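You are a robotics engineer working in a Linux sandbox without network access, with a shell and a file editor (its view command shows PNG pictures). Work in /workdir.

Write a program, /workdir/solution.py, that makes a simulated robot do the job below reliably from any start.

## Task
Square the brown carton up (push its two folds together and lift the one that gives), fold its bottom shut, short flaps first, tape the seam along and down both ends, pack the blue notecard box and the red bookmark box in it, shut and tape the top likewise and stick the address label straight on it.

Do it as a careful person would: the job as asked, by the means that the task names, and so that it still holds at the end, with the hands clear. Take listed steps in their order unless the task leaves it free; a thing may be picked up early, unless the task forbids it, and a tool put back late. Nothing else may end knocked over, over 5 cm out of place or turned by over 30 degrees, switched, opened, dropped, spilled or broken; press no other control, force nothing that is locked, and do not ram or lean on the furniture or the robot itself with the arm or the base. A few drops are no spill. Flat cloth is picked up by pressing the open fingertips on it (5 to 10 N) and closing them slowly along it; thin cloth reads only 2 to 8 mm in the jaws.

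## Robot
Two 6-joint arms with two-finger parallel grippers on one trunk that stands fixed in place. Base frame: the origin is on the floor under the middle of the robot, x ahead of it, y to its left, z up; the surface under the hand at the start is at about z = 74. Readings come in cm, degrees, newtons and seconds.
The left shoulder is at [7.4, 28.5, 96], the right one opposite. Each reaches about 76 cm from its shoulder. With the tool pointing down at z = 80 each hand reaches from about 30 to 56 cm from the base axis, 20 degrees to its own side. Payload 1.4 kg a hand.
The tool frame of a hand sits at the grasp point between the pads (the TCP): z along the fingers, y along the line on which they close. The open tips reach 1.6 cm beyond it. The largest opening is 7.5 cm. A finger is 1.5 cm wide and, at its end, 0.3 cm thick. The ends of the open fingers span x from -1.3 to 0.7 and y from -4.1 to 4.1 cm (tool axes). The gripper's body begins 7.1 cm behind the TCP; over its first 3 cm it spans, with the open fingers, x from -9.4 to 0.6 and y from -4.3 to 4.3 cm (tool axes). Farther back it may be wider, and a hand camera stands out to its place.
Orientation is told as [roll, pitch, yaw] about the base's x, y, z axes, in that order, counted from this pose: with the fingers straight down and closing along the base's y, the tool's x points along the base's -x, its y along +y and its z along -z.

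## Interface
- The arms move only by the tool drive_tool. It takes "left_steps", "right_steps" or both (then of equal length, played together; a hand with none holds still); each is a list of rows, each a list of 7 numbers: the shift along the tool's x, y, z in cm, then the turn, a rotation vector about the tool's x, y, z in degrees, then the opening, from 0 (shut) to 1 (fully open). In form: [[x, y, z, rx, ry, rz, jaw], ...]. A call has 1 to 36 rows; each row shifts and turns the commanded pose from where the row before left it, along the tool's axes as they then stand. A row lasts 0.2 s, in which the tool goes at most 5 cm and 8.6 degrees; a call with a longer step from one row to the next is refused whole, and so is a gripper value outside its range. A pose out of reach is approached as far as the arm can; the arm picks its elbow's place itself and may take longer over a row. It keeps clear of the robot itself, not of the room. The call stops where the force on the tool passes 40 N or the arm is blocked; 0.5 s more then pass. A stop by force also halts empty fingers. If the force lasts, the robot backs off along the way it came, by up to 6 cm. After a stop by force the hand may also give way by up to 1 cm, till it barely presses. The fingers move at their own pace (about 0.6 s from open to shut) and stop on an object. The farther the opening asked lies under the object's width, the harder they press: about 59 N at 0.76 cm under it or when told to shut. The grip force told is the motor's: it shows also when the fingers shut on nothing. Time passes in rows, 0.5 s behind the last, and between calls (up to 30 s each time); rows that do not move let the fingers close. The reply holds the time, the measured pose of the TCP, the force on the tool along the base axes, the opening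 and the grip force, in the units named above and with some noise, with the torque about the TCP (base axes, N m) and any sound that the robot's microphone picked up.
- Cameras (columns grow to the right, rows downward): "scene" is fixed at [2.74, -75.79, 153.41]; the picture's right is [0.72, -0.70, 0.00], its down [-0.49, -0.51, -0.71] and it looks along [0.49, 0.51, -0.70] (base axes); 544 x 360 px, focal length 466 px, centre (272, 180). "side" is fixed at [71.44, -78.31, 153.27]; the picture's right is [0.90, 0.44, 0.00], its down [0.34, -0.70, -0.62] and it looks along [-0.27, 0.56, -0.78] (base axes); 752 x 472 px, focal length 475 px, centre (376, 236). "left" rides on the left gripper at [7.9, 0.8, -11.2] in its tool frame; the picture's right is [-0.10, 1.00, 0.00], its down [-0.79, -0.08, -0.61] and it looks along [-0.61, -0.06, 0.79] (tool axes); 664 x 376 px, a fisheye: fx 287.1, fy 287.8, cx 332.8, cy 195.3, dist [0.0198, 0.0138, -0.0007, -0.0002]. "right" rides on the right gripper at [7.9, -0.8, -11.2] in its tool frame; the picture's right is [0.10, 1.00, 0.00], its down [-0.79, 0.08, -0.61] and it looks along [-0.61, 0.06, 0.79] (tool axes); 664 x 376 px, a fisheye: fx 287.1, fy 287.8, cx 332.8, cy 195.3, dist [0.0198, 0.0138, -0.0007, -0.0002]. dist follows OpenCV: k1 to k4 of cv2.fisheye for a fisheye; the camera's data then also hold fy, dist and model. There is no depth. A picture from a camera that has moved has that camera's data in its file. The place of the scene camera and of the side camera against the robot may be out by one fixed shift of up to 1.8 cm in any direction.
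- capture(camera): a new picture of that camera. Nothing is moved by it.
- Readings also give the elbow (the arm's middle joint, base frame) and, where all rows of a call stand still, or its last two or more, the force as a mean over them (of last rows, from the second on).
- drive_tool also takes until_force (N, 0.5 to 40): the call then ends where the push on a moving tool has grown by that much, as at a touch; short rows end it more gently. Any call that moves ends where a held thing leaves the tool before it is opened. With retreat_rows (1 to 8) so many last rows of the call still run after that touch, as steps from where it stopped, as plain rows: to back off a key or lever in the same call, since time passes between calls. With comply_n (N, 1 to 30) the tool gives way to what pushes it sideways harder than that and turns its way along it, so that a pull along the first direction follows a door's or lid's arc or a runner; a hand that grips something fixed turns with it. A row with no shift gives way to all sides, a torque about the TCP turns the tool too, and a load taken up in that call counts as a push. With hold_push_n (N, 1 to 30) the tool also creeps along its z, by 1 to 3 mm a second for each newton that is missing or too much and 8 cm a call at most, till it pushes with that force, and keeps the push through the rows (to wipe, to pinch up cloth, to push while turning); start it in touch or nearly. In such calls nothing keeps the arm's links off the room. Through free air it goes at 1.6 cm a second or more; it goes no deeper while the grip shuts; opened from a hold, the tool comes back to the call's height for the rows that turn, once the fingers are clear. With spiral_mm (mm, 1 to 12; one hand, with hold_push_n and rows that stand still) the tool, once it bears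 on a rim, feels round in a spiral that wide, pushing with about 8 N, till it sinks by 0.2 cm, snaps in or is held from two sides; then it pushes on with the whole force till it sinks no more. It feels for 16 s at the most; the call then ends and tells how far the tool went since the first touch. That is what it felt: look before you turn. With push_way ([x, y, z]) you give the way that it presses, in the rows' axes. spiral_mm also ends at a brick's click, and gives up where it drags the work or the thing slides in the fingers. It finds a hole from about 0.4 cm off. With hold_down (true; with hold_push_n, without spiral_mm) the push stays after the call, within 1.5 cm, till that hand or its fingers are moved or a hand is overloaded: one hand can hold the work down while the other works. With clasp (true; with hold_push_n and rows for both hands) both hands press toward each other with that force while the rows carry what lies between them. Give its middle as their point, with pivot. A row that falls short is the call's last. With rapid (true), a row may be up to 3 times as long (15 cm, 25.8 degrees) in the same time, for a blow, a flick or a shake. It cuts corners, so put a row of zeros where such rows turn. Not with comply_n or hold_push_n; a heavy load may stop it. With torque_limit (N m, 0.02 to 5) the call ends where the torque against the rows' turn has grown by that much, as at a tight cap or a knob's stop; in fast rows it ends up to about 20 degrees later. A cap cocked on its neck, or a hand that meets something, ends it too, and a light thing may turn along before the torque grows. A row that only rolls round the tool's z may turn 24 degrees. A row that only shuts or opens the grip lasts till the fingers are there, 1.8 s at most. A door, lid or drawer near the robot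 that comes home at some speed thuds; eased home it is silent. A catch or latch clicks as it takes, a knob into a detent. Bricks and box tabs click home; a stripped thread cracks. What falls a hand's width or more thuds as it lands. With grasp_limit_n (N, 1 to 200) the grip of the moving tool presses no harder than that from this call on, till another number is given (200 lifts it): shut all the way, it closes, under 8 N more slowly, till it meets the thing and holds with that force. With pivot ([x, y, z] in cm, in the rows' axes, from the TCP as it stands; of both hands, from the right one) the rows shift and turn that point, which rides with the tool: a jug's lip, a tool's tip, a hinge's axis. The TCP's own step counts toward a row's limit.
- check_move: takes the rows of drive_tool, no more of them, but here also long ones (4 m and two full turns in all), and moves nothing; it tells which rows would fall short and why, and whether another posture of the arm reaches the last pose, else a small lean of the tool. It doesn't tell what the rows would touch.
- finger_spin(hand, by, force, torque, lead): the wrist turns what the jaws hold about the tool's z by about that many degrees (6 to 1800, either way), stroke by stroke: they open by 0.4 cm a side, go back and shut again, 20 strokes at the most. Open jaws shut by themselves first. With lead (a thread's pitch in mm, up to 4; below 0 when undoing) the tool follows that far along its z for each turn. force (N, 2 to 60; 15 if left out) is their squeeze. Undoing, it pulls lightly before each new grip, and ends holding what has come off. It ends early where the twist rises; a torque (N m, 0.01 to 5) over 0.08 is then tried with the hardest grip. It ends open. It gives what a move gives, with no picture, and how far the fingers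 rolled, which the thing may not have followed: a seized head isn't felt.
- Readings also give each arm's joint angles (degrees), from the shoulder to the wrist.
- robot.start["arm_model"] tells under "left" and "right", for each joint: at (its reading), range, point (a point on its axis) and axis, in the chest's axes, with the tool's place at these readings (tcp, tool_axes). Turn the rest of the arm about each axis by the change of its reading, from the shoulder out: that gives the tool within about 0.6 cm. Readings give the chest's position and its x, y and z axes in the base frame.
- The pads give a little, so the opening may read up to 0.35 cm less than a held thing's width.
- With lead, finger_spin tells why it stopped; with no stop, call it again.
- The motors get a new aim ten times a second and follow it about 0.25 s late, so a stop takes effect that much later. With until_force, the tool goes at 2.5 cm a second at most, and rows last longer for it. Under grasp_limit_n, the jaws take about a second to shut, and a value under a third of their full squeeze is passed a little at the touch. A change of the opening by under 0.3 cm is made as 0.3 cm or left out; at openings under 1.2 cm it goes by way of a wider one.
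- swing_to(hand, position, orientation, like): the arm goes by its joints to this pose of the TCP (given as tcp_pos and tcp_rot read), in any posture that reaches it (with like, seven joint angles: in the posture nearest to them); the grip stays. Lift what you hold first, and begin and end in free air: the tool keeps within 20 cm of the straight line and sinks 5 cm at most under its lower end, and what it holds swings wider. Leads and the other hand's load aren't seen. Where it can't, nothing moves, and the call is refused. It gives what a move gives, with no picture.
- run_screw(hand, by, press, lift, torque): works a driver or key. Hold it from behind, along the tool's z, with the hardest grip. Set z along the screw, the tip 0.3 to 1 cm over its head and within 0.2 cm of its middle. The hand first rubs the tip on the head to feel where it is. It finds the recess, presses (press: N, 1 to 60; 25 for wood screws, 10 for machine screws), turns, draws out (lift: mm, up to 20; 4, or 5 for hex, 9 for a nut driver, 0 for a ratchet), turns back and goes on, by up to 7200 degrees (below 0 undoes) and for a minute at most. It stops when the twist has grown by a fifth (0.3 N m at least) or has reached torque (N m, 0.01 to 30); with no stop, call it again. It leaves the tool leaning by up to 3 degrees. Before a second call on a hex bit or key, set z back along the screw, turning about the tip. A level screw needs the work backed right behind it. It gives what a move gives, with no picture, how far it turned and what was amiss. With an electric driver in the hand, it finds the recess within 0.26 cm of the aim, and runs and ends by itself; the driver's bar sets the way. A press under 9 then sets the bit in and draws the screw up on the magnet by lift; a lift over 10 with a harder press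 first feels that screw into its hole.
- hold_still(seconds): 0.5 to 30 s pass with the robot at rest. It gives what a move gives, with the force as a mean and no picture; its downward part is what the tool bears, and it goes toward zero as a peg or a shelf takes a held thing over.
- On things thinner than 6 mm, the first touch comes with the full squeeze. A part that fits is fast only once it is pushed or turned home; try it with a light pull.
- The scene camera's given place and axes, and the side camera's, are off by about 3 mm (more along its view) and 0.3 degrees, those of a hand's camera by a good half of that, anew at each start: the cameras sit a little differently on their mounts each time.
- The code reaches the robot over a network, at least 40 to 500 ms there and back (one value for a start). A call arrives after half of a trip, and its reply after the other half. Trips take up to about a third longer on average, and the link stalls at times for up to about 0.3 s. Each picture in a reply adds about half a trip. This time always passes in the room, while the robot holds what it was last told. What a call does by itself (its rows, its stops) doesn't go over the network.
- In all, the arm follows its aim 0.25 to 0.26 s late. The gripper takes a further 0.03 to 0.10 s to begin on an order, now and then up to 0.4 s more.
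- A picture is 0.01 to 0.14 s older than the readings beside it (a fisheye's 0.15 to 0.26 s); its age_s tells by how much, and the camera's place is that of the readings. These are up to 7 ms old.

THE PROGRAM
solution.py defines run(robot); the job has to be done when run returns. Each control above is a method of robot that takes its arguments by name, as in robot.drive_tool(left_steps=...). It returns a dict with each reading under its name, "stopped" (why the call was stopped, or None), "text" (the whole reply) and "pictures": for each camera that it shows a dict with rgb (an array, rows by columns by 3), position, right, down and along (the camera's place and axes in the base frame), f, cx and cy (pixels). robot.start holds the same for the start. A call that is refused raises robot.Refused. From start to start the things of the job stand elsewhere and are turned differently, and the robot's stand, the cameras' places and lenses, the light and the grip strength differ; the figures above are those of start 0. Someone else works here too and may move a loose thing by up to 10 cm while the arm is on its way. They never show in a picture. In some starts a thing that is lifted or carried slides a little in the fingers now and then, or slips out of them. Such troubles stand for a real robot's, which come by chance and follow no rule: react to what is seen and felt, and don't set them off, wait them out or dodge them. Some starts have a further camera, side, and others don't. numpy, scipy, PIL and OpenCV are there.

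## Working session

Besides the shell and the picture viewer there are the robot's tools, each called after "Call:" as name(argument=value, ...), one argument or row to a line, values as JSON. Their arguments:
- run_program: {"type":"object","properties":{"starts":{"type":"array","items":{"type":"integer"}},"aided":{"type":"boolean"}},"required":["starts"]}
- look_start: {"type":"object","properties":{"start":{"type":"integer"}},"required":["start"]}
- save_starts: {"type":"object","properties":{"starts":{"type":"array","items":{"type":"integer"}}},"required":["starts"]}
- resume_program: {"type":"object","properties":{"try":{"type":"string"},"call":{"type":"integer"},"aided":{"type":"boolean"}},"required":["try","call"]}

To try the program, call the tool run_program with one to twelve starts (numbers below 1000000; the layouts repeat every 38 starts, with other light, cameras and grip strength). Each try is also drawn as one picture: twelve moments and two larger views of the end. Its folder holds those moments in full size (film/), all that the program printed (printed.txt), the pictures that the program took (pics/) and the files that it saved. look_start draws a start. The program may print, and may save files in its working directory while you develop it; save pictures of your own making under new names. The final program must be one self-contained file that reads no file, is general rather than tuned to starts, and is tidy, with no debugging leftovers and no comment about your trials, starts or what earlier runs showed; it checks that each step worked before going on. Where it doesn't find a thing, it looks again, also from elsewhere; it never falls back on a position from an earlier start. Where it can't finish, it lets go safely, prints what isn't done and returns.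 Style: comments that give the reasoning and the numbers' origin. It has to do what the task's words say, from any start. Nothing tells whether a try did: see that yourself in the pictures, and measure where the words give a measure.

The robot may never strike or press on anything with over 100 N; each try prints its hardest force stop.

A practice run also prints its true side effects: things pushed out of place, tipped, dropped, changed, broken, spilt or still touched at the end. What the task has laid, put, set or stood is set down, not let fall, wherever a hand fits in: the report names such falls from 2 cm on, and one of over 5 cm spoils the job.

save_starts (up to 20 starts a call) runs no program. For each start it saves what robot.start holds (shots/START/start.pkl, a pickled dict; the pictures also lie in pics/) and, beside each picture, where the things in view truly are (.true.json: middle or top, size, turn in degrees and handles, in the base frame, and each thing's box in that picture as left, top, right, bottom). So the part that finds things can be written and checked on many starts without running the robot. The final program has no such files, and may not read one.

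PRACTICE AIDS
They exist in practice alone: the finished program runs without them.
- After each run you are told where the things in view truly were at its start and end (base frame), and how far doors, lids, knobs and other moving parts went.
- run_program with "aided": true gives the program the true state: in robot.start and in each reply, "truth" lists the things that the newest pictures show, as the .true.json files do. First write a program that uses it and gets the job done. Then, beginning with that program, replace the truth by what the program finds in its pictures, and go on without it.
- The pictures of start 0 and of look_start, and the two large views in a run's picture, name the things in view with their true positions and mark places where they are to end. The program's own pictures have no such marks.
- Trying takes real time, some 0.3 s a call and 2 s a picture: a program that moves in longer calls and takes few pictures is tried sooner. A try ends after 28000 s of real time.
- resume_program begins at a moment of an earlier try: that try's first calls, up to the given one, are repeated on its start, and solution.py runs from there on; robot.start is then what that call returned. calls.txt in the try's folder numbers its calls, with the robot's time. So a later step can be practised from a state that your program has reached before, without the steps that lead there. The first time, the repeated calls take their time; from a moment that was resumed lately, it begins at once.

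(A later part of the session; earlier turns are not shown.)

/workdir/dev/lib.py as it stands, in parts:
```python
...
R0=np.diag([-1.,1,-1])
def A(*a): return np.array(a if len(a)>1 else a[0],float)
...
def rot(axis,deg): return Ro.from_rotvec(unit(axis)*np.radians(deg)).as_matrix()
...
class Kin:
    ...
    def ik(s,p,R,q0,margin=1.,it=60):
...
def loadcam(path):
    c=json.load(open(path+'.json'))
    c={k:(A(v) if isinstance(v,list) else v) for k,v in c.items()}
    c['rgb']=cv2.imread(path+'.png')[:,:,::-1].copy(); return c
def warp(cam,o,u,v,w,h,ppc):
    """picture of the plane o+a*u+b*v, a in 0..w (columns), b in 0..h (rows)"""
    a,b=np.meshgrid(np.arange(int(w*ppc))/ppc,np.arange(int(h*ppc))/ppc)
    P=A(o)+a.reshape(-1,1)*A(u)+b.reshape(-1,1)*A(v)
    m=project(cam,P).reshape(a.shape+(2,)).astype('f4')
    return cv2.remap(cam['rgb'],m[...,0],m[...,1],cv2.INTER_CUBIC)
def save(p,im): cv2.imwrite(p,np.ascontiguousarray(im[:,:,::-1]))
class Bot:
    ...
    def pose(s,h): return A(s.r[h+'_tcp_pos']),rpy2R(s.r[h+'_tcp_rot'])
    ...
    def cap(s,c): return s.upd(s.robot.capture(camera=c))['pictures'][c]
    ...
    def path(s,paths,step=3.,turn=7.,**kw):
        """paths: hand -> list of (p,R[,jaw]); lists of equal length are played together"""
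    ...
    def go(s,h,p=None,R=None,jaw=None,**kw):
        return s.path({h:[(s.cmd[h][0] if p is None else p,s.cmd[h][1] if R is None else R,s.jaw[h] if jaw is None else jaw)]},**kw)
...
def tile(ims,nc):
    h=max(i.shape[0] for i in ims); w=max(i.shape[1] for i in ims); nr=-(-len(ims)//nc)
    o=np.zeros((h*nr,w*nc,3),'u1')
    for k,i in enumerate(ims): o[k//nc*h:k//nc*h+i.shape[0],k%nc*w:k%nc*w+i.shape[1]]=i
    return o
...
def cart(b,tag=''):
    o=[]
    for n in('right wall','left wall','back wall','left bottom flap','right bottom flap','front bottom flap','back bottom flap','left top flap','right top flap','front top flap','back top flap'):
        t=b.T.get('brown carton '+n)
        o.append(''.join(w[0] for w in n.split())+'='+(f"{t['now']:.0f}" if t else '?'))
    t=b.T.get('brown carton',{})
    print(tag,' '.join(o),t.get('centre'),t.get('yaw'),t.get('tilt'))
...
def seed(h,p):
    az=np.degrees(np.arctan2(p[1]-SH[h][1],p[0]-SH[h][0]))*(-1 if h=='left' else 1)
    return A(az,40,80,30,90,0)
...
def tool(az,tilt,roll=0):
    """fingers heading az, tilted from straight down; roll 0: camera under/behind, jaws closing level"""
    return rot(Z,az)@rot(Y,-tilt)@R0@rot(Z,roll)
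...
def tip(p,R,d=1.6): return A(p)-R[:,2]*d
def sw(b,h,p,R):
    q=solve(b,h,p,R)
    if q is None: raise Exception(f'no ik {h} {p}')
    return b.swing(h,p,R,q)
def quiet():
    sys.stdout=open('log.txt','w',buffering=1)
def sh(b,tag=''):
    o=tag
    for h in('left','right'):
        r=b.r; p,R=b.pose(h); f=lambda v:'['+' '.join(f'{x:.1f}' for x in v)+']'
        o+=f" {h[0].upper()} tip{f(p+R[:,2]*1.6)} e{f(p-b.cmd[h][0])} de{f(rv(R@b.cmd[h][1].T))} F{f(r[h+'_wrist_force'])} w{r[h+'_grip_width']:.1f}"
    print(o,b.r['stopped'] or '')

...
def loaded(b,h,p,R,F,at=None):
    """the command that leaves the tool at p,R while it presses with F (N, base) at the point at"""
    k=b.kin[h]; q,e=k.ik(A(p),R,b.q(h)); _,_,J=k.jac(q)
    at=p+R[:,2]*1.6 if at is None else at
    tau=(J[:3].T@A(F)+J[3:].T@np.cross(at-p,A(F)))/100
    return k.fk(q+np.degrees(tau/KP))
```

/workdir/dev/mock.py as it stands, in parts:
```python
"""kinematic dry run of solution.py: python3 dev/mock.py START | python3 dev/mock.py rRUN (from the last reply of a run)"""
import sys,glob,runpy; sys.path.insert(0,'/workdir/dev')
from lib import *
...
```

```bash
cd /workdir; cat $(ls -d runs/* | tail -1)/log.txt | sed 's/lbf.*btf//'
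```

```text
 L tip[46.6 -2.4 74.7] e[0.0 0.1 0.5] de[-0.2 -0.2 0.1] F[-1.4 2.0 4.1] w0.0 R tip[46.6 -42.2 74.3] e[-0.0 -0.2 0.2] de[-0.4 0.0 -0.1] F[-0.7 0.6 1.2] w0.0 
2 L tip[46.5 -3.8 74.7] e[0.4 0.4 0.7] de[0.2 -1.0 0.3] F[-3.8 3.8 2.7] w0.0 R tip[46.0 -39.1 73.9] e[0.0 -0.3 -0.0] de[-0.3 -0.1 -0.3] F[0.3 -0.3 -0.1] w0.0 
 rw=2 lw=2 bw=178 =0 [46.8, -13.8, 74.2] -91.0 0
4 L tip[46.5 -4.0 74.7] e[0.3 1.5 0.3] de[2.8 -0.1 1.0] F[-1.4 5.0 2.6] w0.0 R tip[46.0 -39.0 73.9] e[0.3 -1.3 -0.1] de[-2.4 -0.7 -0.9] F[1.2 -3.1 -0.1] w0.0 
 rw=2 lw=2 bw=178 =0 [46.8, -13.8, 74.2] -91.0 0
6 L tip[46.4 -4.1 74.7] e[0.3 2.7 -0.2] de[5.1 0.5 1.9] F[-1.4 5.7 2.4] w0.0 R tip[45.9 -38.9 73.9] e[0.6 -2.4 -0.1] de[-4.4 -1.0 -1.7] F[-0.2 -5.0 -0.2] w0.0 
 rw=2 lw=2 bw=178 =0 [46.8, -13.7, 74.2] -91.0 0
8 L tip[46.4 -4.2 74.8] e[0.3 3.9 -0.7] de[7.2 1.0 2.5] F[3.1 6.4 2.8] w0.0 R tip[45.8 -38.8 73.8] e[0.8 -3.3 -0.2] de[-6.6 -1.7 -2.3] F[-2.3 -5.7 1.5] w0.0 
 rw=2 lw=2 bw=178 =0 [46.8, -13.7, 74.2] -91.0 0
11 L tip[46.4 -4.2 74.8] e[0.5 5.6 -1.6] de[10.5 1.8 3.7] F[0.1 9.1 3.2] w0.0 R tip[45.8 -38.7 73.9] e[1.4 -4.8 -0.3] de[-9.7 -2.5 -3.3] F[-1.1 -8.2 -0.2] w0.0 
 rw=2 lw=2 bw=178 =0 [46.8, -13.7, 74.2] -91.0 0
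14 L tip[46.4 -4.4 74.9] e[0.7 7.3 -2.5] de[13.7 2.4 5.1] F[2.0 10.1 3.6] w0.0 R tip[45.8 -38.6 73.9] e[2.0 -6.3 -0.6] de[-12.9 -3.6 -3.9] F[-0.2 -12.5 0.4] w0.0 
 rw=2 lw=2 bw=178 =0 [46.8, -13.7, 74.2] -91.0 0
17 L tip[46.4 -4.5 74.9] e[0.9 8.9 -3.6] de[17.2 3.0 6.6] F[0.0 15.0 3.6] w0.0 R tip[45.8 -38.5 73.9] e[2.5 -7.7 -0.9] de[-16.0 -4.8 -4.8] F[0.4 -14.3 -0.2] w0.0 
 rw=2 lw=2 bw=178 =0 [46.8, -13.7, 74.2] -91.0 0
20 L tip[46.4 -4.6 74.9] e[1.3 10.5 -4.7] de[20.5 3.4 8.1] F[-1.8 18.0 3.3] w0.0 R tip[45.8 -38.4 74.0] e[3.1 -9.0 -1.2] de[-19.1 -5.7 -5.1] F[-0.7 -18.3 -0.8] w0.0 
 rw=2 lw=2 bw=178 =0 [46.8, -13.7, 74.2] -91.0 0
23 L tip[46.3 -4.7 75.0] e[1.8 12.0 -5.8] de[23.8 3.7 9.8] F[-0.6 20.9 3.9] w0.0 R tip[45.8 -38.3 73.9] e[3.7 -10.3 -1.7] de[-22.2 -6.9 -5.8] F[0.1 -21.0 -0.9] w0.0 
 rw=2 lw=2 bw=178 =0 [46.8, -13.7, 74.2] -91.0 0
26 L tip[46.3 -4.8 75.0] e[2.3 13.5 -7.0] de[27.1 4.1 11.7] F[-0.3 24.9 4.1] w0.0 R tip[45.8 -38.2 73.9] e[4.3 -11.6 -2.2] de[-25.2 -8.0 -6.0] F[0.4 -23.8 -0.7] w0.0 
 rw=2 lw=2 bw=178 =0 [46.8, -13.7, 74.2] -91.0 0
29 L tip[46.3 -4.9 75.0] e[3.0 14.8 -8.2] de[30.4 4.5 13.6] F[-1.7 27.2 5.0] w0.0 R tip[45.8 -38.1 73.9] e[4.9 -12.8 -2.7] de[-28.3 -9.2 -6.2] F[-0.2 -27.2 0.3] w0.0 
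 rw=2 lw=2 bw=178 =0 [46.8, -13.7, 74.2] -91.0 0
32 L tip[46.1 -4.2 75.1] e[0.0 0.0 0.0] de[0.0 0.0 0.0] F[0.1 0.1 0.7] w0.0 R tip[46.1 -39.5 73.9] e[0.0 0.0 0.0] de[0.0 0.0 0.0] F[-0.4 -1.1 0.0] w0.0 stopped in row 3 (left hand): the arm was blocked (hand on something outside); the commanded pose is now the measured one
 rw=2 lw=2 bw=178 =0 [46.7, -14.1, 74.2] -91.0 0
```

```bash
cd /workdir; cat > /tmp/a.py <<'E'
import sys,glob; sys.path.insert(0,'/workdir/dev')
from lib import *
ims=[]
for s in range(38):
    o=[]
    for c in('scene','side'):
        cam=loadcam(f'/workdir/shots/{s}/pics/000_{c}')
        im=warp(cam,(85,42,74),(0,-1,0),(-1,0,0),120,70,2.6).astype(float); o.append(im/np.percentile(im,97)*230)
    im=np.clip(np.where((o[0].sum(2)>o[1].sum(2))[...,None],o[0],o[1]),0,255).astype('u1').copy()
    for y in(-30,0,30): cv2.line(im,(int((42-y)*2.6),175),(int((42-y)*2.6),182),(0,255,0))
    for x in(30,50,70): cv2.line(im,(0,int((85-x)*2.6)),(8,int((85-x)*2.6)),(0,255,0))
    cv2.putText(im,str(s),(10,20),0,.6,(0,255,255),2); ims.append(im)
save('/workdir/v/a.png',tile(ims,6))
E
python3 /tmp/a.py
```

```text
(no output)
```

View /workdir/v/a.png

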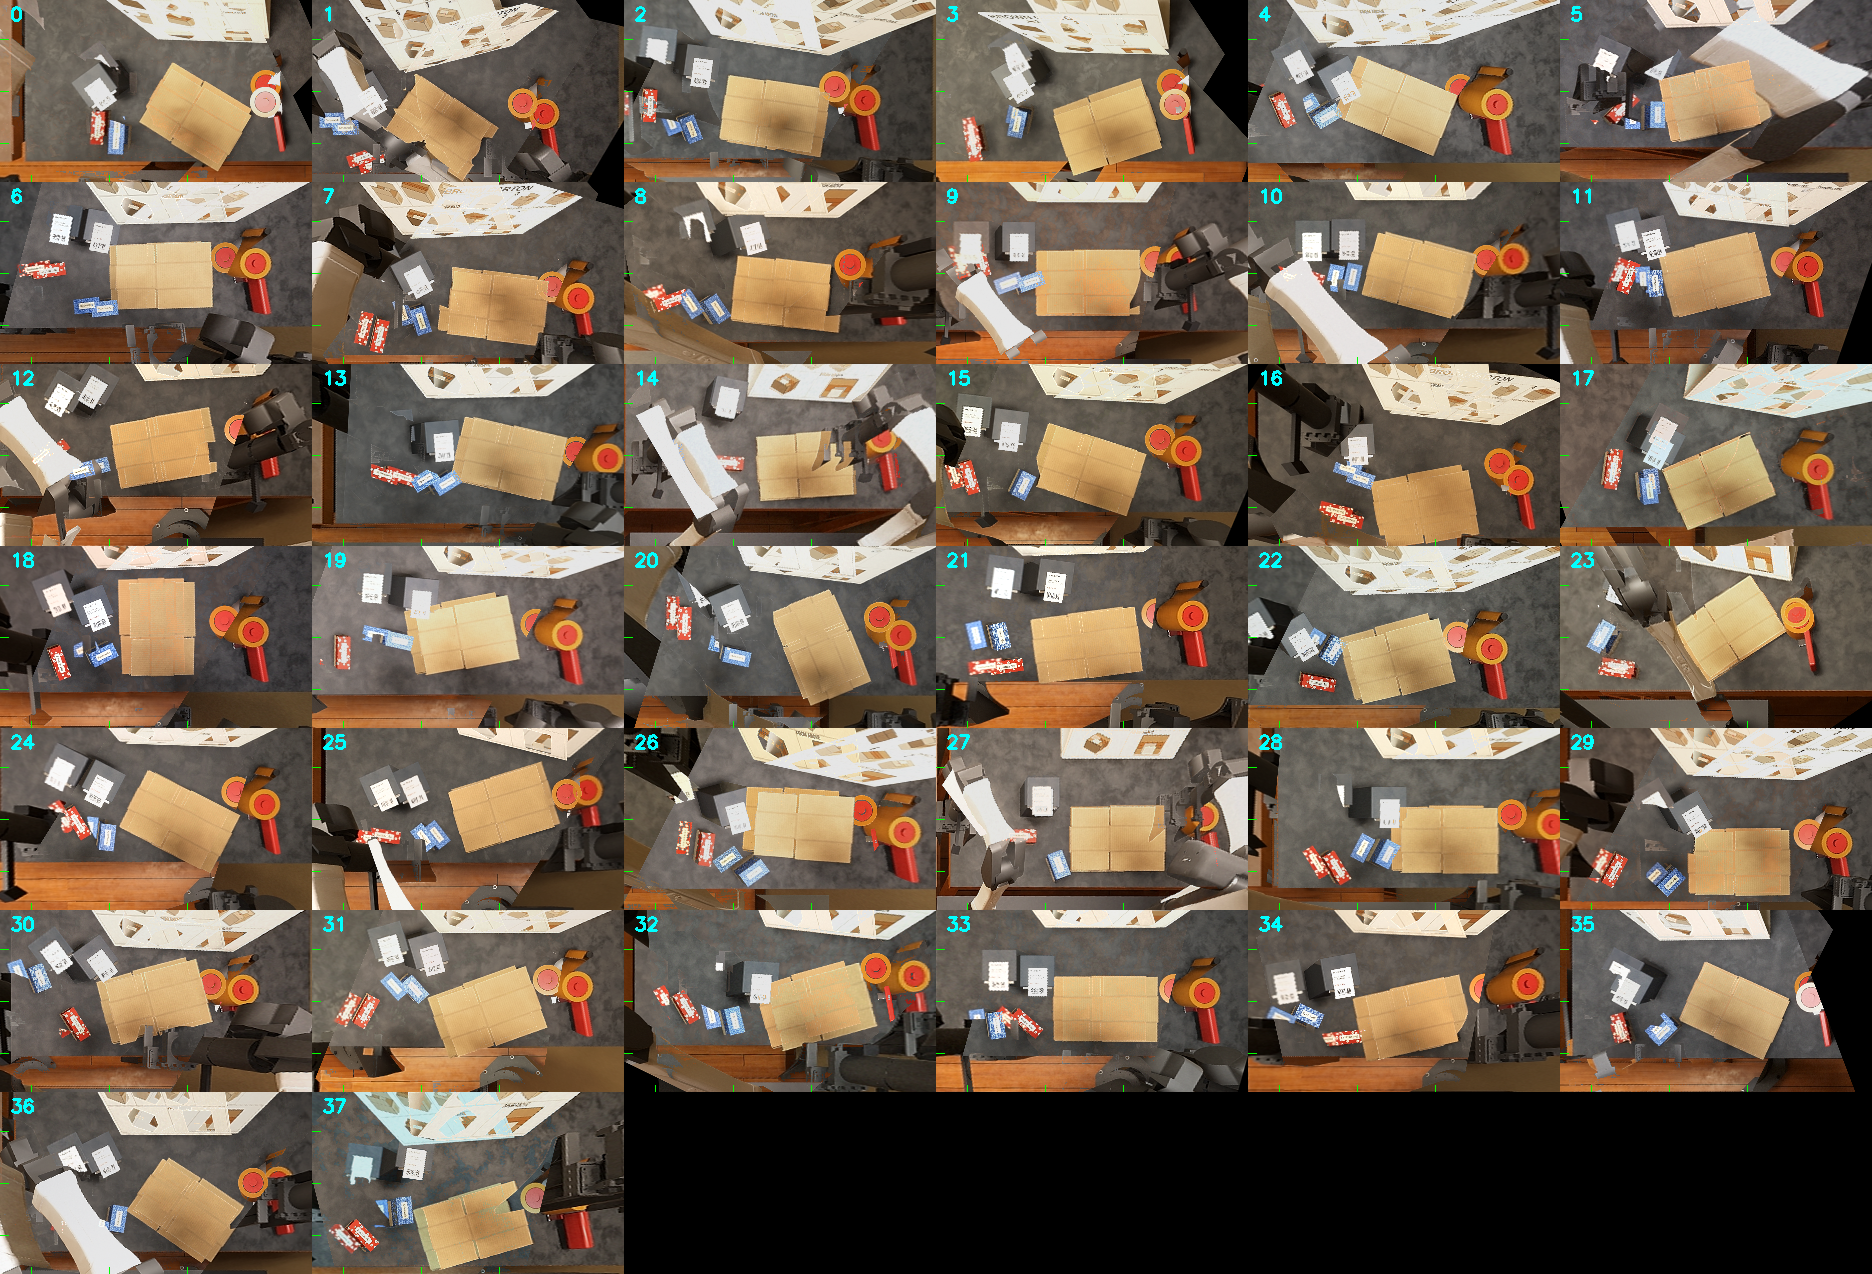

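```bash
cd /workdir; cat > solution.py <<'E'
import sys; sys.path.insert(0,'/workdir/dev')
from lib import *
def run(robot):
    quiet(); b=Bot(robot)
    RL=rot(X,-40)@R0; RR=rot(X,40)@R0
    b.path({'left':[(*b.cmd['left'],0)],'right':[(*b.cmd['right'],0.09)]})
    x=33.7
    sw(b,'left',tip((x,-7,86),RL),RL)
    sw(b,'right',tip((x,-47,86),RR),RR)
    b.path({'left':[(tip((x,-7.5,74.0),RL),RL)],'right':[(tip((x,-46,74.2),RR),RR)]},step=1.5); sh(b)
    b.cap('left'); b.cap('right')
    for i,(F,dz) in enumerate([(2,0),(4,0),(6,0),(9,0),(12,0),(12,.5),(12,1),(12,1.5),(14,1.5),(16,1.5),(18,1.5),(20,1.5),(22,1.5),(24,1.5)]):
        pl=tip((x,-8.7,74.1),RL); pr=tip((x,-44.4,74.3+dz),RR)
        b.path({'left':[loaded(b,'left',pl,RL,-Y*F-Z*(2+.1*F))],'right':[loaded(b,'right',pr,RR,Y*F-Z*(1 if dz==0 else -.5))]},step=0.7,turn=2); sh(b,str(F)); cart(b)
        if i==4: b.cap('left'); b.cap('right')
        if b.T['brown carton right wall']['now']>10 or b.pose('left')[0][1]<-11: break
    b.cap('side'); b.cap('left'); b.cap('right')
E
python3 dev/mock.py 29
```

```text
Traceback (most recent call last):
  File "/workdir/dev/mock.py", line 41, in <module>
    m=Mock(sys.argv[1]); runpy.run_path('/workdir/solution.py')['run'](m); print('mock ok',m.n,file=sys.stderr)
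                         ~~~~~~~~~~~~~~~~~~~~~~~~~~~~~~~~~~~~~~~~~~~~~^^^
  File "/workdir/solution.py", line 9, in run
    sw(b,'right',tip((x,-47,86),RR),RR)
    ~~^^^^^^^^^^^^^^^^^^^^^^^^^^^^^^^^^
  File "/workdir/dev/lib.py", line 196, in sw
    if q is None: raise Exception(f'no ik {h} {p}')
                  ^^^^^^^^^^^^^^^^^^^^^^^^^^^^^^^^^
Exception: no ik right [ 33.7  -48.03  87.23]
```

Call:
run_program(
  starts=[29],
  aided=true,
)

```text
start 29: the program crashed; ended at 2 s after 2 calls; force stops 0; side effects: none; picture: runs/014_start29/film.png
truly, at the start (base frame, cm): brown carton middle [34.0, -19.5, 74.2], turned -90.0 degrees; blue notecard box middle [28.1, 1.2, 75.6], turned -135.0 degrees; brown carton inside top [29.8, -19.6, 81.6], turned -90.0 degrees; red bookmark box middle [32.0, 21.6, 75.3], turned -118.0 degrees; address label middle [51.2, -4.7, 81.5], turned -60.0 degrees; brown carton back wall middle [34.1, -34.0, 75.1], turned to 178.0 degrees (shut 90.0, open 0.0); brown carton back bottom flap middle [25.6, -34.1, 75.1], turned to 0.0 degrees (shut 90.0, open 0.0); brown carton right wall middle [34.1, -37.3, 74.4], turned to 2.0 degrees (shut 90.0, open 0.0); brown carton back top flap middle [42.6, -33.9, 75.1], turned to 0.0 degrees (shut 90.0, open 0.0); brown carton left wall middle [34.0, -16.3, 74.8], turned to 2.0 degrees (shut 90.0, open 0.0); brown carton right bottom flap middle [26.0, -37.3, 74.4], turned to -0.0 degrees (shut 90.0, open 0.0); brown carton right top flap middle [42.2, -37.2, 74.4], turned to -0.0 degrees (shut 90.0, open 0.0); brown carton front bottom flap middle [25.5, -19.6, 74.2], turned to 0.0 degrees (shut 90.0, open 0.0); brown carton front top flap middle [42.5,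 -19.5, 74.2], turned to 0.0 degrees (shut 90.0, open 0.0); brown carton left bottom flap middle [25.9, -16.3, 74.8], turned to 0.0 degrees (shut 90.0, open 0.0); brown carton left top flap middle [42.1, -16.2, 74.8], turned to 0.0 degrees (shut 90.0, open 0.0)
truly, at the end (base frame, cm): brown carton middle [34.0, -19.5, 74.2], turned -90.0 degrees; blue notecard box middle [28.1, 1.2, 75.6], turned -135.0 degrees; brown carton inside top [29.8, -19.6, 81.6], turned -90.0 degrees; red bookmark box middle [32.0, 21.6, 75.3], turned -118.0 degrees; address label middle [51.2, -4.7, 81.5], turned -60.0 degrees; brown carton left wall middle [34.0, -16.3, 74.8], turned to 2.0 degrees (shut 90.0, open 0.0); brown carton left top flap middle [42.1, -16.2, 74.8], turned to 0.0 degrees (shut 90.0, open 0.0); brown carton left bottom flap middle [25.9, -16.3, 74.8], turned to 0.0 degrees (shut 90.0, open 0.0); brown carton front top flap middle [42.5, -19.5, 74.2], turned to 0.0 degrees (shut 90.0, open 0.0); brown carton front bottom flap middle [25.5, -19.6, 74.2], turned to 0.0 degrees (shut 90.0, open 0.0); brown carton back wall middle [34.1, -34.0, 75.1], turned to 178.0 degrees (shut 90.0, open 0.0); label feeder middle [54.2, -2.9, 77.7], turned -60.0 degrees; brown carton back bottom flap middle [25.6, -34.1, 75.1], turned to 0.0 degrees (shut 90.0, open 0.0); brown carton right wall middle [34.1, -37.3, 74.4], turned to 2.0 degrees (shut 90.0, open 0.0); brown carton back top flap middle [42.6, -33.9, 75.1], turned to 0.0 degrees (shut 90.0, open 0.0); brown carton right bottom flap middle [26.0, -37.3, 74.4], turned to -0.0 degrees (shut 90.0, open 0.0)
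truly, parts that move: brown carton back wall turns from 90 (shut) to 0 (open) degrees: 178 at the start, 178 to 178 on the way, 178 at the end; brown carton back bottom flap turns from 90 (shut) to 0 (open) degrees: 0 at the start, 0 to 0 on the way, 0 at the end; brown carton right wall turns from 90 (shut) to 0 (open) degrees: 2 at the start, 2 to 2 on the way, 2 at the end; brown carton back top flap turns from 90 (shut) to 0 (open) degrees: 0 at the start, 0 to 0 on the way, 0 at the end; brown carton left wall turns from 90 (shut) to 0 (open) degrees: 2 at the start, 2 to 2 on the way, 2 at the end; brown carton right bottom flap turns from 90 (shut) to 0 (open) degrees: -0 at the start, -0 to -0 on the way, -0 at the end; brown carton right top flap turns from 90 (shut) to 0 (open) degrees: -0 at the start, -0 to -0 on the way, -0 at the end; brown carton front bottom flap turns from 90 (shut) to 0 (open) degrees: 0 at the start, 0 to 0 on the way, 0 at the end
Traceback (most recent call last):
  File "solution.py", line 9, in run
    sw(b,'right',tip((x,-47,86),RR),RR)
    ~~^^^^^^^^^^^^^^^^^^^^^^^^^^^^^^^^^
  File "/workdir/dev/lib.py", line 196, in sw
    if q is None: raise Exception(f'no ik {h} {p}')
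                  ^^^^^^^^^^^^^^^^^^^^^^^^^^^^^^^^^
Exception: no ik right [ 33.7  -48.03  87.23]
```

```bash
cd /workdir; cat $(ls -d runs/* | tail -1)/log.txt | sed 's/lbf.*btf//; s/ e\[[^]]*\] de\[[^]]*\]//g'
```

```text
(no output)
```

```bash
cd /workdir; python3 - <<'E'
import sys; sys.path.insert(0,'/workdir/dev')
from lib import *
m=pickle.load(open('/workdir/shots/33/start.pkl','rb'))['arm_model']
for h,P,azs,rl in(('right',(33.7,-45,74.5),(90,70,55,40),90),('right',(42,-42,74.5),(90,70,55,40),90),('left',(33.7,-9,74.5),(-90,-70,-50),-90),('left',(42,-6,74.5),(-90,-70,-50),-90)):
  k=Kin(m[h])
  for az in azs:
    for t in(40,):
      R=tool(az,t,rl); p=tip(P,R); q,e=k.ik(p,R,seed(h,p)); print(h,P,az,t,q,round(e,2),R[:,0])
E
```

```text
right (33.7, -45, 74.5) 90 40 [-39.77  59.16  79.82  69.25  60.39 -47.37] 0.0 [-1.  0. -0.]
right (33.7, -45, 74.5) 70 40 [-44.68  51.95  93.62  53.72  54.25 -30.95] 0.01 [-0.94  0.34 -0.  ]
right (33.7, -45, 74.5) 55 40 [-47.82  45.9  105.46  39.18  51.19 -16.54] 0.0 [-0.82  0.57 -0.  ]
right (33.7, -45, 74.5) 40 40 [-50.25  39.81 117.96  22.44  49.99  -0.33] 0.01 [-0.64  0.77 -0.  ]
right (42, -42, 74.5) 90 40 [-30.42  69.04  58.47  75.48  56.33 -37.45] 0.01 [-1.  0. -0.]
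right (42, -42, 74.5) 70 40 [-34.16  57.94  80.35  53.31  51.44 -18.23] 0.0 [-0.94  0.34 -0.  ]
right (42, -42, 74.5) 55 40 [-36.27  50.26  95.9   34.9   50.01  -1.66] 0.0 [-0.82  0.57 -0.  ]
right (42, -42, 74.5) 40 40 [-37.5   43.52 110.49  15.7   51.13  16.13] 0.0 [-0.64  0.77 -0.  ]
left (33.7, -9, 74.5) -90 40 [ 40.37  48.08 103.46  -0.05  60.67  47.97] 0.0 [-1. -0. -0.]
left (33.7, -9, 74.5) -70 40 [ 43.59  42.87 117.15 -16.94  73.38  69.17] 0.0 [-0.94 -0.34 -0.  ]
left (33.7, -9, 74.5) -50 40 [ 49.13  40.1  124.71 -24.79  89.43  89.33] 0.0 [-0.77 -0.64 -0.  ]
left (42, -6, 74.5) -90 40 [31.02 56.77 84.1  15.76 56.57 38.12] 0.0 [-1. -0. -0.]
left (42, -6, 74.5) -70 40 [ 33.03  49.2  102.23  -5.26  67.25  60.03] 0.0 [-0.94 -0.34 -0.  ]
left (42, -6, 74.5) -50 40 [ 37.24  44.9  113.32 -17.5   81.83  80.16] 0.01 [-0.77 -0.64 -0.  ]
```

```bash
cd /workdir; sed -i 's/RR=rot(X,40)@R0/RR=tool(75,40,90)/; s/(x,-47,86)/(x,-47,82)/' solution.py; python3 dev/mock.py 29
```

```text
mock ok 9
```

Call:
run_program(
  starts=[29],
  aided=true,
)

```text
start 29: the program ran to its end; ended at 12 s after 16 calls; force stops 0; side effects: order gun is still touched; picture: runs/015_start29/film.png
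truly, at the start (base frame, cm): brown carton middle [34.0, -19.5, 74.2], turned -90.0 degrees; blue notecard box middle [28.1, 1.2, 75.6], turned -135.0 degrees; brown carton inside top [29.8, -19.6, 81.6], turned -90.0 degrees; red bookmark box middle [32.0, 21.6, 75.3], turned -118.0 degrees; address label middle [51.2, -4.7, 81.5], turned -60.0 degrees; brown carton back wall middle [34.1, -34.0, 75.1], turned to 178.0 degrees (shut 90.0, open 0.0); brown carton back bottom flap middle [25.6, -34.1, 75.1], turned to 0.0 degrees (shut 90.0, open 0.0); brown carton right wall middle [34.1, -37.3, 74.4], turned to 2.0 degrees (shut 90.0, open 0.0); brown carton back top flap middle [42.6, -33.9, 75.1], turned to 0.0 degrees (shut 90.0, open 0.0); brown carton left wall middle [34.0, -16.3, 74.8], turned to 2.0 degrees (shut 90.0, open 0.0); brown carton right bottom flap middle [26.0, -37.3, 74.4], turned to -0.0 degrees (shut 90.0, open 0.0); brown carton right top flap middle [42.2, -37.2, 74.4], turned to -0.0 degrees (shut 90.0, open 0.0); brown carton front bottom flap middle [25.5, -19.6, 74.2], turned to 0.0 degrees (shut 90.0, open 0.0); brown carton front top flap middle [42.5, -19.5, 74.2], turned to 0.0 degrees (shut 90.0, open 0.0); brown carton left bottom flap middle [25.9, -16.3, 74.8], turned to 0.0 degrees (shut 90.0, open 0.0); brown carton left top flap middle [42.1, -16.2, 74.8], turned to 0.0 degrees (shut 90.0, open 0.0)
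truly, at the end (base frame, cm): brown carton middle [34.1, -21.8, 74.2], turned -91.0 degrees; blue notecard box middle [28.1, 1.2, 75.6], turned -135.0 degrees; brown carton inside top [29.9, -21.7, 81.6], turned -91.0 degrees; red bookmark box middle [32.0, 21.6, 75.3], turned -118.0 degrees; address label middle [51.2, -4.7, 81.5], turned -60.0 degrees; brown carton right wall middle [33.9, -39.5, 74.4], turned to 2.0 degrees (shut 90.0, open 0.0); brown carton back wall middle [33.9, -36.3, 75.1], turned to 178.0 degrees (shut 90.0, open 0.0); brown carton left wall middle [34.2, -18.5, 74.8], turned to 2.0 degrees (shut 90.0, open 0.0); brown carton right bottom flap middle [25.7, -39.4, 74.4], turned to 0.0 degrees (shut 90.0, open 0.0); brown carton back bottom flap middle [25.4, -36.1, 75.1], turned to 0.0 degrees (shut 90.0, open 0.0); brown carton back top flap middle [42.4, -36.4, 75.1], turned to 0.0 degrees (shut 90.0, open 0.0); brown carton left top flap middle [42.3, -18.6, 74.8], turned to 0.0 degrees (shut 90.0, open 0.0); brown carton left bottom flap middle [26.1, -18.4, 74.8], turned to 0.0 degrees (shut 90.0, open 0.0); brown carton front top flap middle [42.6, -21.9, 74.2], turned to -0.0 degrees (shut 90.0, open 0.0); brown carton front bottom flap middle [25.6, -21.6, 74.2], turned to -0.0 degrees (shut 90.0, open 0.0); red tape gun middle [39.4, -54.6, 77.2], turned 2.0 degrees
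truly, parts that move: brown carton back wall turns from 90 (shut) to 0 (open) degrees: 178 at the start, 178 to 178 on the way, 178 at the end; brown carton back bottom flap turns from 90 (shut) to 0 (open) degrees: 0 at the start, 0 to 0 on the way, 0 at the end; brown carton right wall turns from 90 (shut) to 0 (open) degrees: 2 at the start, 2 to 2 on the way, 2 at the end; brown carton back top flap turns from 90 (shut) to 0 (open) degrees: 0 at the start, 0 to 0 on the way, 0 at the end; brown carton left wall turns from 90 (shut) to 0 (open) degrees: 2 at the start, 2 to 2 on the way, 2 at the end; brown carton right bottom flap turns from 90 (shut) to 0 (open) degrees: -0 at the start, -0 to -0 on the way, 0 at the end; brown carton right top flap turns from 90 (shut) to 0 (open) degrees: -0 at the start, -0 to -0 on the way, 0 at the end; brown carton front bottom flap turns from 90 (shut) to 0 (open) degrees: 0 at the start, 0 to 0 on the way, -0 at the end
```

```bash
cd /workdir; cat $(ls -d runs/* | tail -1)/log.txt | sed 's/lbf.*btf//; s/ e\[[^]]*\] de\[[^]]*\]//g'
```

```text
 L tip[33.7 -7.5 74.9] F[-2.4 3.7 4.8] w0.0 R tip[33.8 -45.8 76.2] F[-3.7 2.3 8.5] w0.6 
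2 L tip[34.0 -8.1 74.9] F[-2.4 8.4 9.3] w0.0 R tip[34.3 -44.3 76.0] F[-1.7 -2.4 7.9] w0.6 
 rw=2 lw=2 bw=178 =0 [34.0, -19.5, 74.2] -90.0 0
4 L tip[33.6 -9.9 75.0] F[-2.0 2.2 2.1] w0.0 R tip[34.2 -43.6 76.2] F[-0.4 -1.7 5.6] w0.6 
 rw=2 lw=2 bw=178 =0 [34.0, -19.8, 74.2] -90.0 0
6 L tip[33.9 -10.4 75.2] F[0.0 0.6 1.3] w0.0 R tip[34.1 -42.7 76.5] F[0.3 -1.7 6.9] w0.6 
 rw=2 lw=2 bw=178 =0 [34.1, -20.1, 74.2] -90.0 0
9 L tip[34.0 -11.3 75.8] F[-1.9 2.2 1.5] w0.0 R tip[33.9 -41.1 77.0] F[0.8 -2.2 4.1] w0.6 
 rw=2 lw=2 bw=178 =0 [34.1, -21.1, 74.4] -90.0 1
12 L tip[33.9 -12.5 76.6] F[-1.4 1.7 0.6] w0.0 R tip[33.7 -40.1 77.5] F[1.0 -2.6 6.7] w0.6 
 rw=2 lw=2 bw=178 =0 [34.1, -21.8, 74.2] -91.0 0
```

```bash
cd /workdir; cat > solution.py <<'E'
import sys; sys.path.insert(0,'/workdir/dev')
from lib import *
def run(robot):
    quiet(); b=Bot(robot)
    c=A(b.T['brown carton']['centre']); c[2]=0; yaw=b.T['brown carton']['yaw']; v=rot(Z,yaw)@X
    RL=tool(yaw,33,-90); RR=tool(yaw+180,33,90)
    b.path({'left':[(*b.cmd['left'],0)],'right':[(*b.cmd['right'],0.13)]})
    PL=c-v*10.5; PR=c+v*24.9
    sw(b,'left',tip(PL-v*2+Z*82,RL),RL)
    sw(b,'right',tip(PR+v*3+Z*79,RR),RR)
    b.path({'left':[(tip(PL-v*1.5+Z*73.8,RL),RL)],'right':[(tip(PR+v*2+Z*74,RR),RR)]},step=1); sh(b)
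    zl=(b.pose('left')[0]+RL[:,2]*1.6)[2]; zr=(b.pose('right')[0]+RR[:,2]*1.6)[2]
    b.cap('left'); b.cap('right')
    b.path({'left':[loaded(b,'left',tip(PL+Z*zl,RL),RL,v*2-Z*2)],'right':[loaded(b,'right',tip(PR+Z*zr,RR),RR,-v*2-Z*2)]},step=.5); sh(b)
    for i,(F,dz) in enumerate([(4,0),(6,0),(9,0),(12,0),(12,.5),(12,1),(12,1.5),(14,1.5),(16,1.5),(18,1.5),(20,1.5),(22,1.5),(24,1.5)]):
        pl=tip(PL+Z*zl,RL); pr=tip(PR+Z*(zr+dz),RR)
        b.path({'left':[loaded(b,'left',pl,RL,v*F-Z*(2+.1*F))],'right':[loaded(b,'right',pr,RR,-v*F-Z*(2 if dz==0 else -.5))]},step=0.7,turn=2); sh(b,str(F)); cart(b)
        if i==3: b.cap('left'); b.cap('right')
        if b.T['brown carton right wall']['now']>10 or (b.pose('left')[0]-pl)@v>3: break
    b.cap('side'); b.cap('left'); b.cap('right')
E
python3 dev/mock.py 21
```

```text
Traceback (most recent call last):
  File "/workdir/dev/mock.py", line 41, in <module>
    m=Mock(sys.argv[1]); runpy.run_path('/workdir/solution.py')['run'](m); print('mock ok',m.n,file=sys.stderr)
                         ~~~~~~~~~~~~~~~~~~~~~~~~~~~~~~~~~~~~~~~~~~~~~^^^
  File "/workdir/solution.py", line 10, in run
    sw(b,'right',tip(PR+v*3+Z*79,RR),RR)
    ~~^^^^^^^^^^^^^^^^^^^^^^^^^^^^^^^^^^
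  File "/workdir/dev/lib.py", line 196, in sw
    if q is None: raise Exception(f'no ik {h} {p}')
                  ^^^^^^^^^^^^^^^^^^^^^^^^^^^^^^^^^
Exception: no ik right [ 49.91 -37.06  80.34]
```

```bash
cd /workdir; sed -i 's/RR=tool(yaw+180,33,90)/RR=tool(yaw+160,35,90)/' solution.py; python3 dev/mock.py 21
```

```text
mock ok 8
```

Call:
run_program(
  starts=[21],
  aided=true,
)

```text
start 21: the program ran to its end; ended at 13 s after 13 calls; force stops 0; side effects: none; picture: runs/016_start21/film.png
truly, at the start (base frame, cm): brown carton middle [46.4, -8.5, 74.2], turned -83.0 degrees; blue notecard box middle [51.0, 19.8, 75.6], turned 103.0 degrees; brown carton inside top [42.2, -9.0, 81.6], turned -83.0 degrees; red bookmark box middle [39.8, 17.4, 75.3], turned -173.0 degrees; address label middle [67.8, 4.6, 81.5], turned -98.0 degrees; brown carton front bottom flap middle [38.0, -9.6, 74.2], turned to 0.0 degrees (shut 90.0, open 0.0); brown carton left bottom flap middle [37.9, -6.3, 74.8], turned to 0.0 degrees (shut 90.0, open 0.0); brown carton back bottom flap middle [39.8, -24.0, 75.1], turned to 0.0 degrees (shut 90.0, open 0.0); brown carton right bottom flap middle [40.6, -27.1, 74.4], turned to -0.0 degrees (shut 90.0, open 0.0); brown carton left wall middle [46.0, -5.3, 74.8], turned to 2.0 degrees (shut 90.0, open 0.0); brown carton back wall middle [48.3, -22.9, 75.1], turned to 178.0 degrees (shut 90.0, open 0.0); brown carton right wall middle [48.7, -26.1, 74.4], turned to 2.0 degrees (shut 90.0, open 0.0); brown carton left top flap middle [54.0, -4.2, 74.8], turned to 0.0 degrees (shut 90.0, open 0.0); brown carton front top flap middle [54.9, -7.4, 74.2], turned to 0.0 degrees (shut 90.0, open 0.0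); brown carton back top flap middle [56.7, -21.8, 75.1], turned to 0.0 degrees (shut 90.0, open 0.0); brown carton right top flap middle [56.7, -25.1, 74.4], turned to -0.0 degrees (shut 90.0, open 0.0)
truly, at the end (base frame, cm): brown carton middle [46.9, -11.3, 74.2], turned -84.0 degrees; blue notecard box middle [51.0, 19.8, 75.6], turned 103.0 degrees; brown carton inside top [42.7, -11.8, 81.6], turned -84.0 degrees; red bookmark box middle [39.8, 17.4, 75.3], turned -173.0 degrees; address label middle [67.8, 4.6, 81.5], turned -98.0 degrees; brown carton right wall middle [48.8, -29.0, 74.4], turned to 2.0 degrees (shut 90.0, open 0.0); brown carton back wall middle [48.4, -25.7, 75.1], turned to 178.0 degrees (shut 90.0, open 0.0); brown carton left wall middle [46.5, -8.1, 74.8], turned to 2.0 degrees (shut 90.0, open 0.0); brown carton right bottom flap middle [40.7, -29.9, 74.4], turned to 0.0 degrees (shut 90.0, open 0.0); brown carton back bottom flap middle [40.0, -26.7, 75.1], turned to 0.0 degrees (shut 90.0, open 0.0); brown carton back top flap middle [56.9, -24.8, 75.1], turned to 0.0 degrees (shut 90.0, open 0.0); brown carton left bottom flap middle [38.4, -9.0, 74.8], turned to 0.0 degrees (shut 90.0, open 0.0); brown carton left top flap middle [54.6, -7.2, 74.8], turned to 0.0 degrees (shut 90.0, open 0.0); brown carton front bottom flap middle [38.4, -12.3, 74.2], turned to -0.0 degrees (shut 90.0, open 0.0); brown carton front top flap middle [55.3, -10.4, 74.2], turned to -0.0 degrees (shut 90.0, open 0.0); red tape gun middle [54.5, -47.1, 76.9], turned 9.0 degrees
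truly, parts that move: brown carton front bottom flap turns from 90 (shut) to 0 (open) degrees: 0 at the start, 0 to 0 on the way, -0 at the end; brown carton left bottom flap turns from 90 (shut) to 0 (open) degrees: 0 at the start, 0 to 0 on the way, 0 at the end; brown carton back bottom flap turns from 90 (shut) to 0 (open) degrees: 0 at the start, 0 to 0 on the way, 0 at the end; brown carton right bottom flap turns from 90 (shut) to 0 (open) degrees: -0 at the start, -0 to -0 on the way, 0 at the end; brown carton left wall turns from 90 (shut) to 0 (open) degrees: 2 at the start, 2 to 2 on the way, 2 at the end; brown carton back wall turns from 90 (shut) to 0 (open) degrees: 178 at the start, 178 to 178 on the way, 178 at the end; brown carton right wall turns from 90 (shut) to 0 (open) degrees: 2 at the start, 2 to 2 on the way, 2 at the end; brown carton left top flap turns from 90 (shut) to 0 (open) degrees: 0 at the start, 0 to 0 on the way, 0 at the end
```

```bash
cd /workdir; cat $(ls -d runs/* | tail -1)/log.txt | sed 's/lbf.*btf//; s/ e\[[^]]*\] de\[[^]]*\]//g'
```

```text
 L tip[45.1 3.6 74.3] F[-0.2 0.9 2.4] w0.0 R tip[50.1 -35.4 76.0] F[-1.3 -0.2 8.5] w1.0 
 L tip[45.1 1.8 74.3] F[-1.0 0.5 0.5] w0.0 R tip[49.2 -32.7 75.6] F[-2.8 0.5 1.8] w1.0 
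4 L tip[45.2 0.9 74.4] F[0.8 -0.5 0.4] w0.0 R tip[48.9 -31.8 76.0] F[-3.0 1.6 1.8] w1.0 
 rw=2 lw=2 bw=178 =0 [46.6, -9.4, 74.2] -83.0 0
6 L tip[45.3 0.2 74.8] F[-2.0 1.0 0.9] w0.0 R tip[48.4 -30.7 76.3] F[-0.4 0.0 0.5] w1.0 
 rw=2 lw=2 bw=178 =0 [46.8, -10.2, 74.3] -84.0 1
9 L tip[45.5 -1.3 75.6] F[1.6 -0.7 0.7] w0.0 R tip[47.6 -29.2 76.6] F[-1.4 0.8 0.5] w1.0 
 rw=2 lw=2 bw=178 =0 [46.9, -11.3, 74.2] -84.0 0
```

```bash
cd /workdir; python3 - <<'E'
s=open('solution.py').read()
s=s.replace("""    c=A(b.T""","""    c=A(b.T['brown carton']['centre']); c[2]=0; yaw=b.T['brown carton']['yaw']; v=rot(Z,yaw)@X
    sw(b,'left',A(30,25,100),tool(0,20))
    R=tool(0,10); b.go('right',jaw=1); m=c+v*7.2
    sw(b,'right',tip(m+Z*82,R),R); b.go('right',tip(m+Z*73,R),step=1.5); sh(b)
    b.go('right',tip(m+Z*73+A(-3,9,0),R),step=1); sh(b); cart(b); b.go('right',b.cmd['right'][0]+Z*10)
    sw(b,'right',A(40,-25,90),R)
    c=A(b.T""",1)
open('solution.py','w').write(s)
E
python3 dev/mock.py 21
```

```text
mock ok 15
```

Call:
run_program(
  starts=[21],
  aided=true,
)

```text
start 21: the program ran to its end; ended at 29 s after 27 calls; force stops 0; side effects: order carton is still touched; order carton back is still touched; picture: runs/017_start21/film.png
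truly, at the start (base frame, cm): brown carton middle [46.4, -8.5, 74.2], turned -83.0 degrees; blue notecard box middle [51.0, 19.8, 75.6], turned 103.0 degrees; brown carton inside top [42.2, -9.0, 81.6], turned -83.0 degrees; red bookmark box middle [39.8, 17.4, 75.3], turned -173.0 degrees; address label middle [67.8, 4.6, 81.5], turned -98.0 degrees; brown carton front bottom flap middle [38.0, -9.6, 74.2], turned to 0.0 degrees (shut 90.0, open 0.0); brown carton left bottom flap middle [37.9, -6.3, 74.8], turned to 0.0 degrees (shut 90.0, open 0.0); brown carton back bottom flap middle [39.8, -24.0, 75.1], turned to 0.0 degrees (shut 90.0, open 0.0); brown carton right bottom flap middle [40.6, -27.1, 74.4], turned to -0.0 degrees (shut 90.0, open 0.0); brown carton left wall middle [46.0, -5.3, 74.8], turned to 2.0 degrees (shut 90.0, open 0.0); brown carton back wall middle [48.3, -22.9, 75.1], turned to 178.0 degrees (shut 90.0, open 0.0); brown carton right wall middle [48.7, -26.1, 74.4], turned to 2.0 degrees (shut 90.0, open 0.0); brown carton left top flap middle [54.0, -4.2, 74.8], turned to 0.0 degrees (shut 90.0, open 0.0); brown carton front top flap middle [54.9, -7.4, 74.2], turned to 0.0 degrees (shut 90.0, open 0.0); brown carton back top flap middle [56.7, -21.8, 75.1], turned to 0.0 degrees (shut 90.0, open 0.0); brown carton right top flap middle [56.7, -25.1, 74.4], turned to -0.0 degrees (shut 90.0, open 0.0)
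truly, at the end (base frame, cm): brown carton middle [45.3, -1.0, 74.2], turned -82.0 degrees; blue notecard box middle [51.0, 19.8, 75.6], turned 103.0 degrees; brown carton inside top [41.2, -1.6, 81.6], turned -82.0 degrees; red bookmark box middle [39.7, 17.4, 75.3], turned -173.0 degrees; address label middle [67.8, 4.6, 81.5], turned -98.0 degrees; brown carton left wall middle [44.9, 2.4, 76.1], turned to 12.0 degrees (shut 90.0, open 0.0); brown carton right wall middle [47.9, -18.5, 75.7], turned to 12.0 degrees (shut 90.0, open 0.0); brown carton left bottom flap middle [36.8, 1.2, 76.1], turned to 0.0 degrees (shut 90.0, open 0.0); brown carton left top flap middle [52.9, 3.6, 76.1], turned to -0.0 degrees (shut 90.0, open 0.0); brown carton right bottom flap middle [39.8, -19.6, 75.7], turned to 0.0 degrees (shut 90.0, open 0.0); brown carton back wall middle [47.4, -15.1, 77.6], turned to 168.0 degrees (shut 90.0, open 0.0); brown carton front bottom flap middle [36.9, -2.2, 74.2], turned to 0.1 degrees (shut 90.0, open 0.0); brown carton front top flap middle [53.8, 0.2, 74.2], turned to 0.1 degrees (shut 90.0, open 0.0); brown carton back bottom flap middle [39.0, -16.3, 77.6], turned to 0.0 degrees (shut 90.0, open 0.0); brown carton back top flap middle [55.8, -13.8, 77.6], turned to -0.0 degrees (shut 90.0, open 0.0); red tape gun middle [54.5, -47.6, 76.9], turned 10.0 degrees
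truly, parts that move: brown carton front bottom flap turns from 90 (shut) to 0 (open) degrees: 0 at the start, 0 to 0.1 on the way, 0.1 at the end; brown carton left bottom flap turns from 90 (shut) to 0 (open) degrees: 0 at the start, 0 to 0 on the way, 0 at the end; brown carton back bottom flap turns from 90 (shut) to 0 (open) degrees: 0 at the start, 0 to 0 on the way, 0 at the end; brown carton right bottom flap turns from 90 (shut) to 0 (open) degrees: -0 at the start, -0 to -0 on the way, 0 at the end; brown carton left wall turns from 90 (shut) to 0 (open) degrees: 2 at the start, 2 to 12 on the way, 12 at the end; brown carton back wall turns from 90 (shut) to 0 (open) degrees: 178 at the start, 168 to 178 on the way, 168 at the end; brown carton right wall turns from 90 (shut) to 0 (open) degrees: 2 at the start, 2 to 12 on the way, 12 at the end; brown carton left top flap turns from 90 (shut) to 0 (open) degrees: 0 at the start, 0 to 0 on the way, -0 at the end
```

```bash
cd /workdir; cat $(ls -d runs/* | tail -1)/log.txt | sed 's/lbf.*btf//; s/ e\[[^]]*\] de\[[^]]*\]//g'
```

```text
 L tip[30.7 24.9 98.5] F[0.0 0.4 0.3] w7.5 R tip[47.5 -15.6 75.4] F[-1.1 -0.4 9.6] w7.5 
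 L tip[30.7 24.9 98.5] F[0.9 -0.1 -0.3] w7.5 R tip[46.1 -7.5 75.4] F[0.1 -3.4 9.7] w7.5 
 rw=2 lw=2 bw=178 =0 [45.3, -1.3, 74.2] -82.0 0
 L tip[43.8 10.8 74.3] F[-0.8 1.7 3.5] w0.0 R tip[49.2 -28.2 74.3] F[0.4 0.6 0.1] w1.0 
 L tip[43.8 9.3 74.3] F[-0.8 2.2 1.4] w0.0 R tip[48.7 -26.3 73.9] F[1.7 -3.8 1.0] w0.9 
4 L tip[43.8 9.2 74.3] F[-1.2 3.6 2.4] w0.0 R tip[48.5 -26.2 73.9] F[-2.8 -3.6 1.2] w0.9 
 rw=2 lw=2 bw=178 =0 [45.3, -1.1, 74.2] -82.0 0
6 L tip[43.8 9.2 74.3] F[0.8 6.3 3.1] w0.0 R tip[48.6 -26.1 73.9] F[1.2 -7.4 1.6] w0.9 
 rw=2 lw=2 bw=178 =0 [45.3, -1.0, 74.2] -82.0 0
9 L tip[43.7 9.1 74.4] F[-1.9 10.1 3.1] w0.0 R tip[48.5 -25.9 73.9] F[-2.1 -8.4 0.4] w0.9 
 rw=2 lw=2 bw=178 =0 [45.3, -1.0, 74.2] -82.0 0
12 L tip[43.7 9.0 74.4] F[-2.2 12.2 3.8] w0.0 R tip[48.5 -25.8 74.0] F[3.2 -12.8 0.6] w0.9 
 rw=2 lw=2 bw=178 =0 [45.2, -1.0, 74.2] -82.0 0
12 L tip[43.7 9.0 74.4] F[-1.5 10.7 3.0] w0.0 R tip[48.5 -25.8 74.8] F[1.5 -11.4 -0.6] w0.9 
 rw=2 lw=2 bw=178 =0 [45.3, -1.0, 74.4] -82.0 1
12 L tip[43.7 9.0 74.4] F[-1.0 11.5 2.1] w0.0 R tip[48.5 -25.8 75.3] F[1.1 -11.5 0.0] w0.9 
 rw=2 lw=2 bw=178 =0 [45.2, -1.0, 74.6] -82.0 2
12 L tip[43.7 9.0 74.4] F[-1.5 10.8 2.3] w0.0 R tip[48.7 -25.7 75.9] F[3.9 -12.1 0.1] w0.9 
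 rw=2 lw=2 bw=178 =0 [45.3, -1.0, 74.8] -82.0 3
14 L tip[43.7 8.9 74.4] F[-1.2 13.7 2.8] w0.0 R tip[48.8 -25.4 76.5] F[0.9 -12.6 2.0] w0.9 
 rw=12 lw=12 bw=168 =-0 [45.3, -1.0, 74.2] -82.0 0
```

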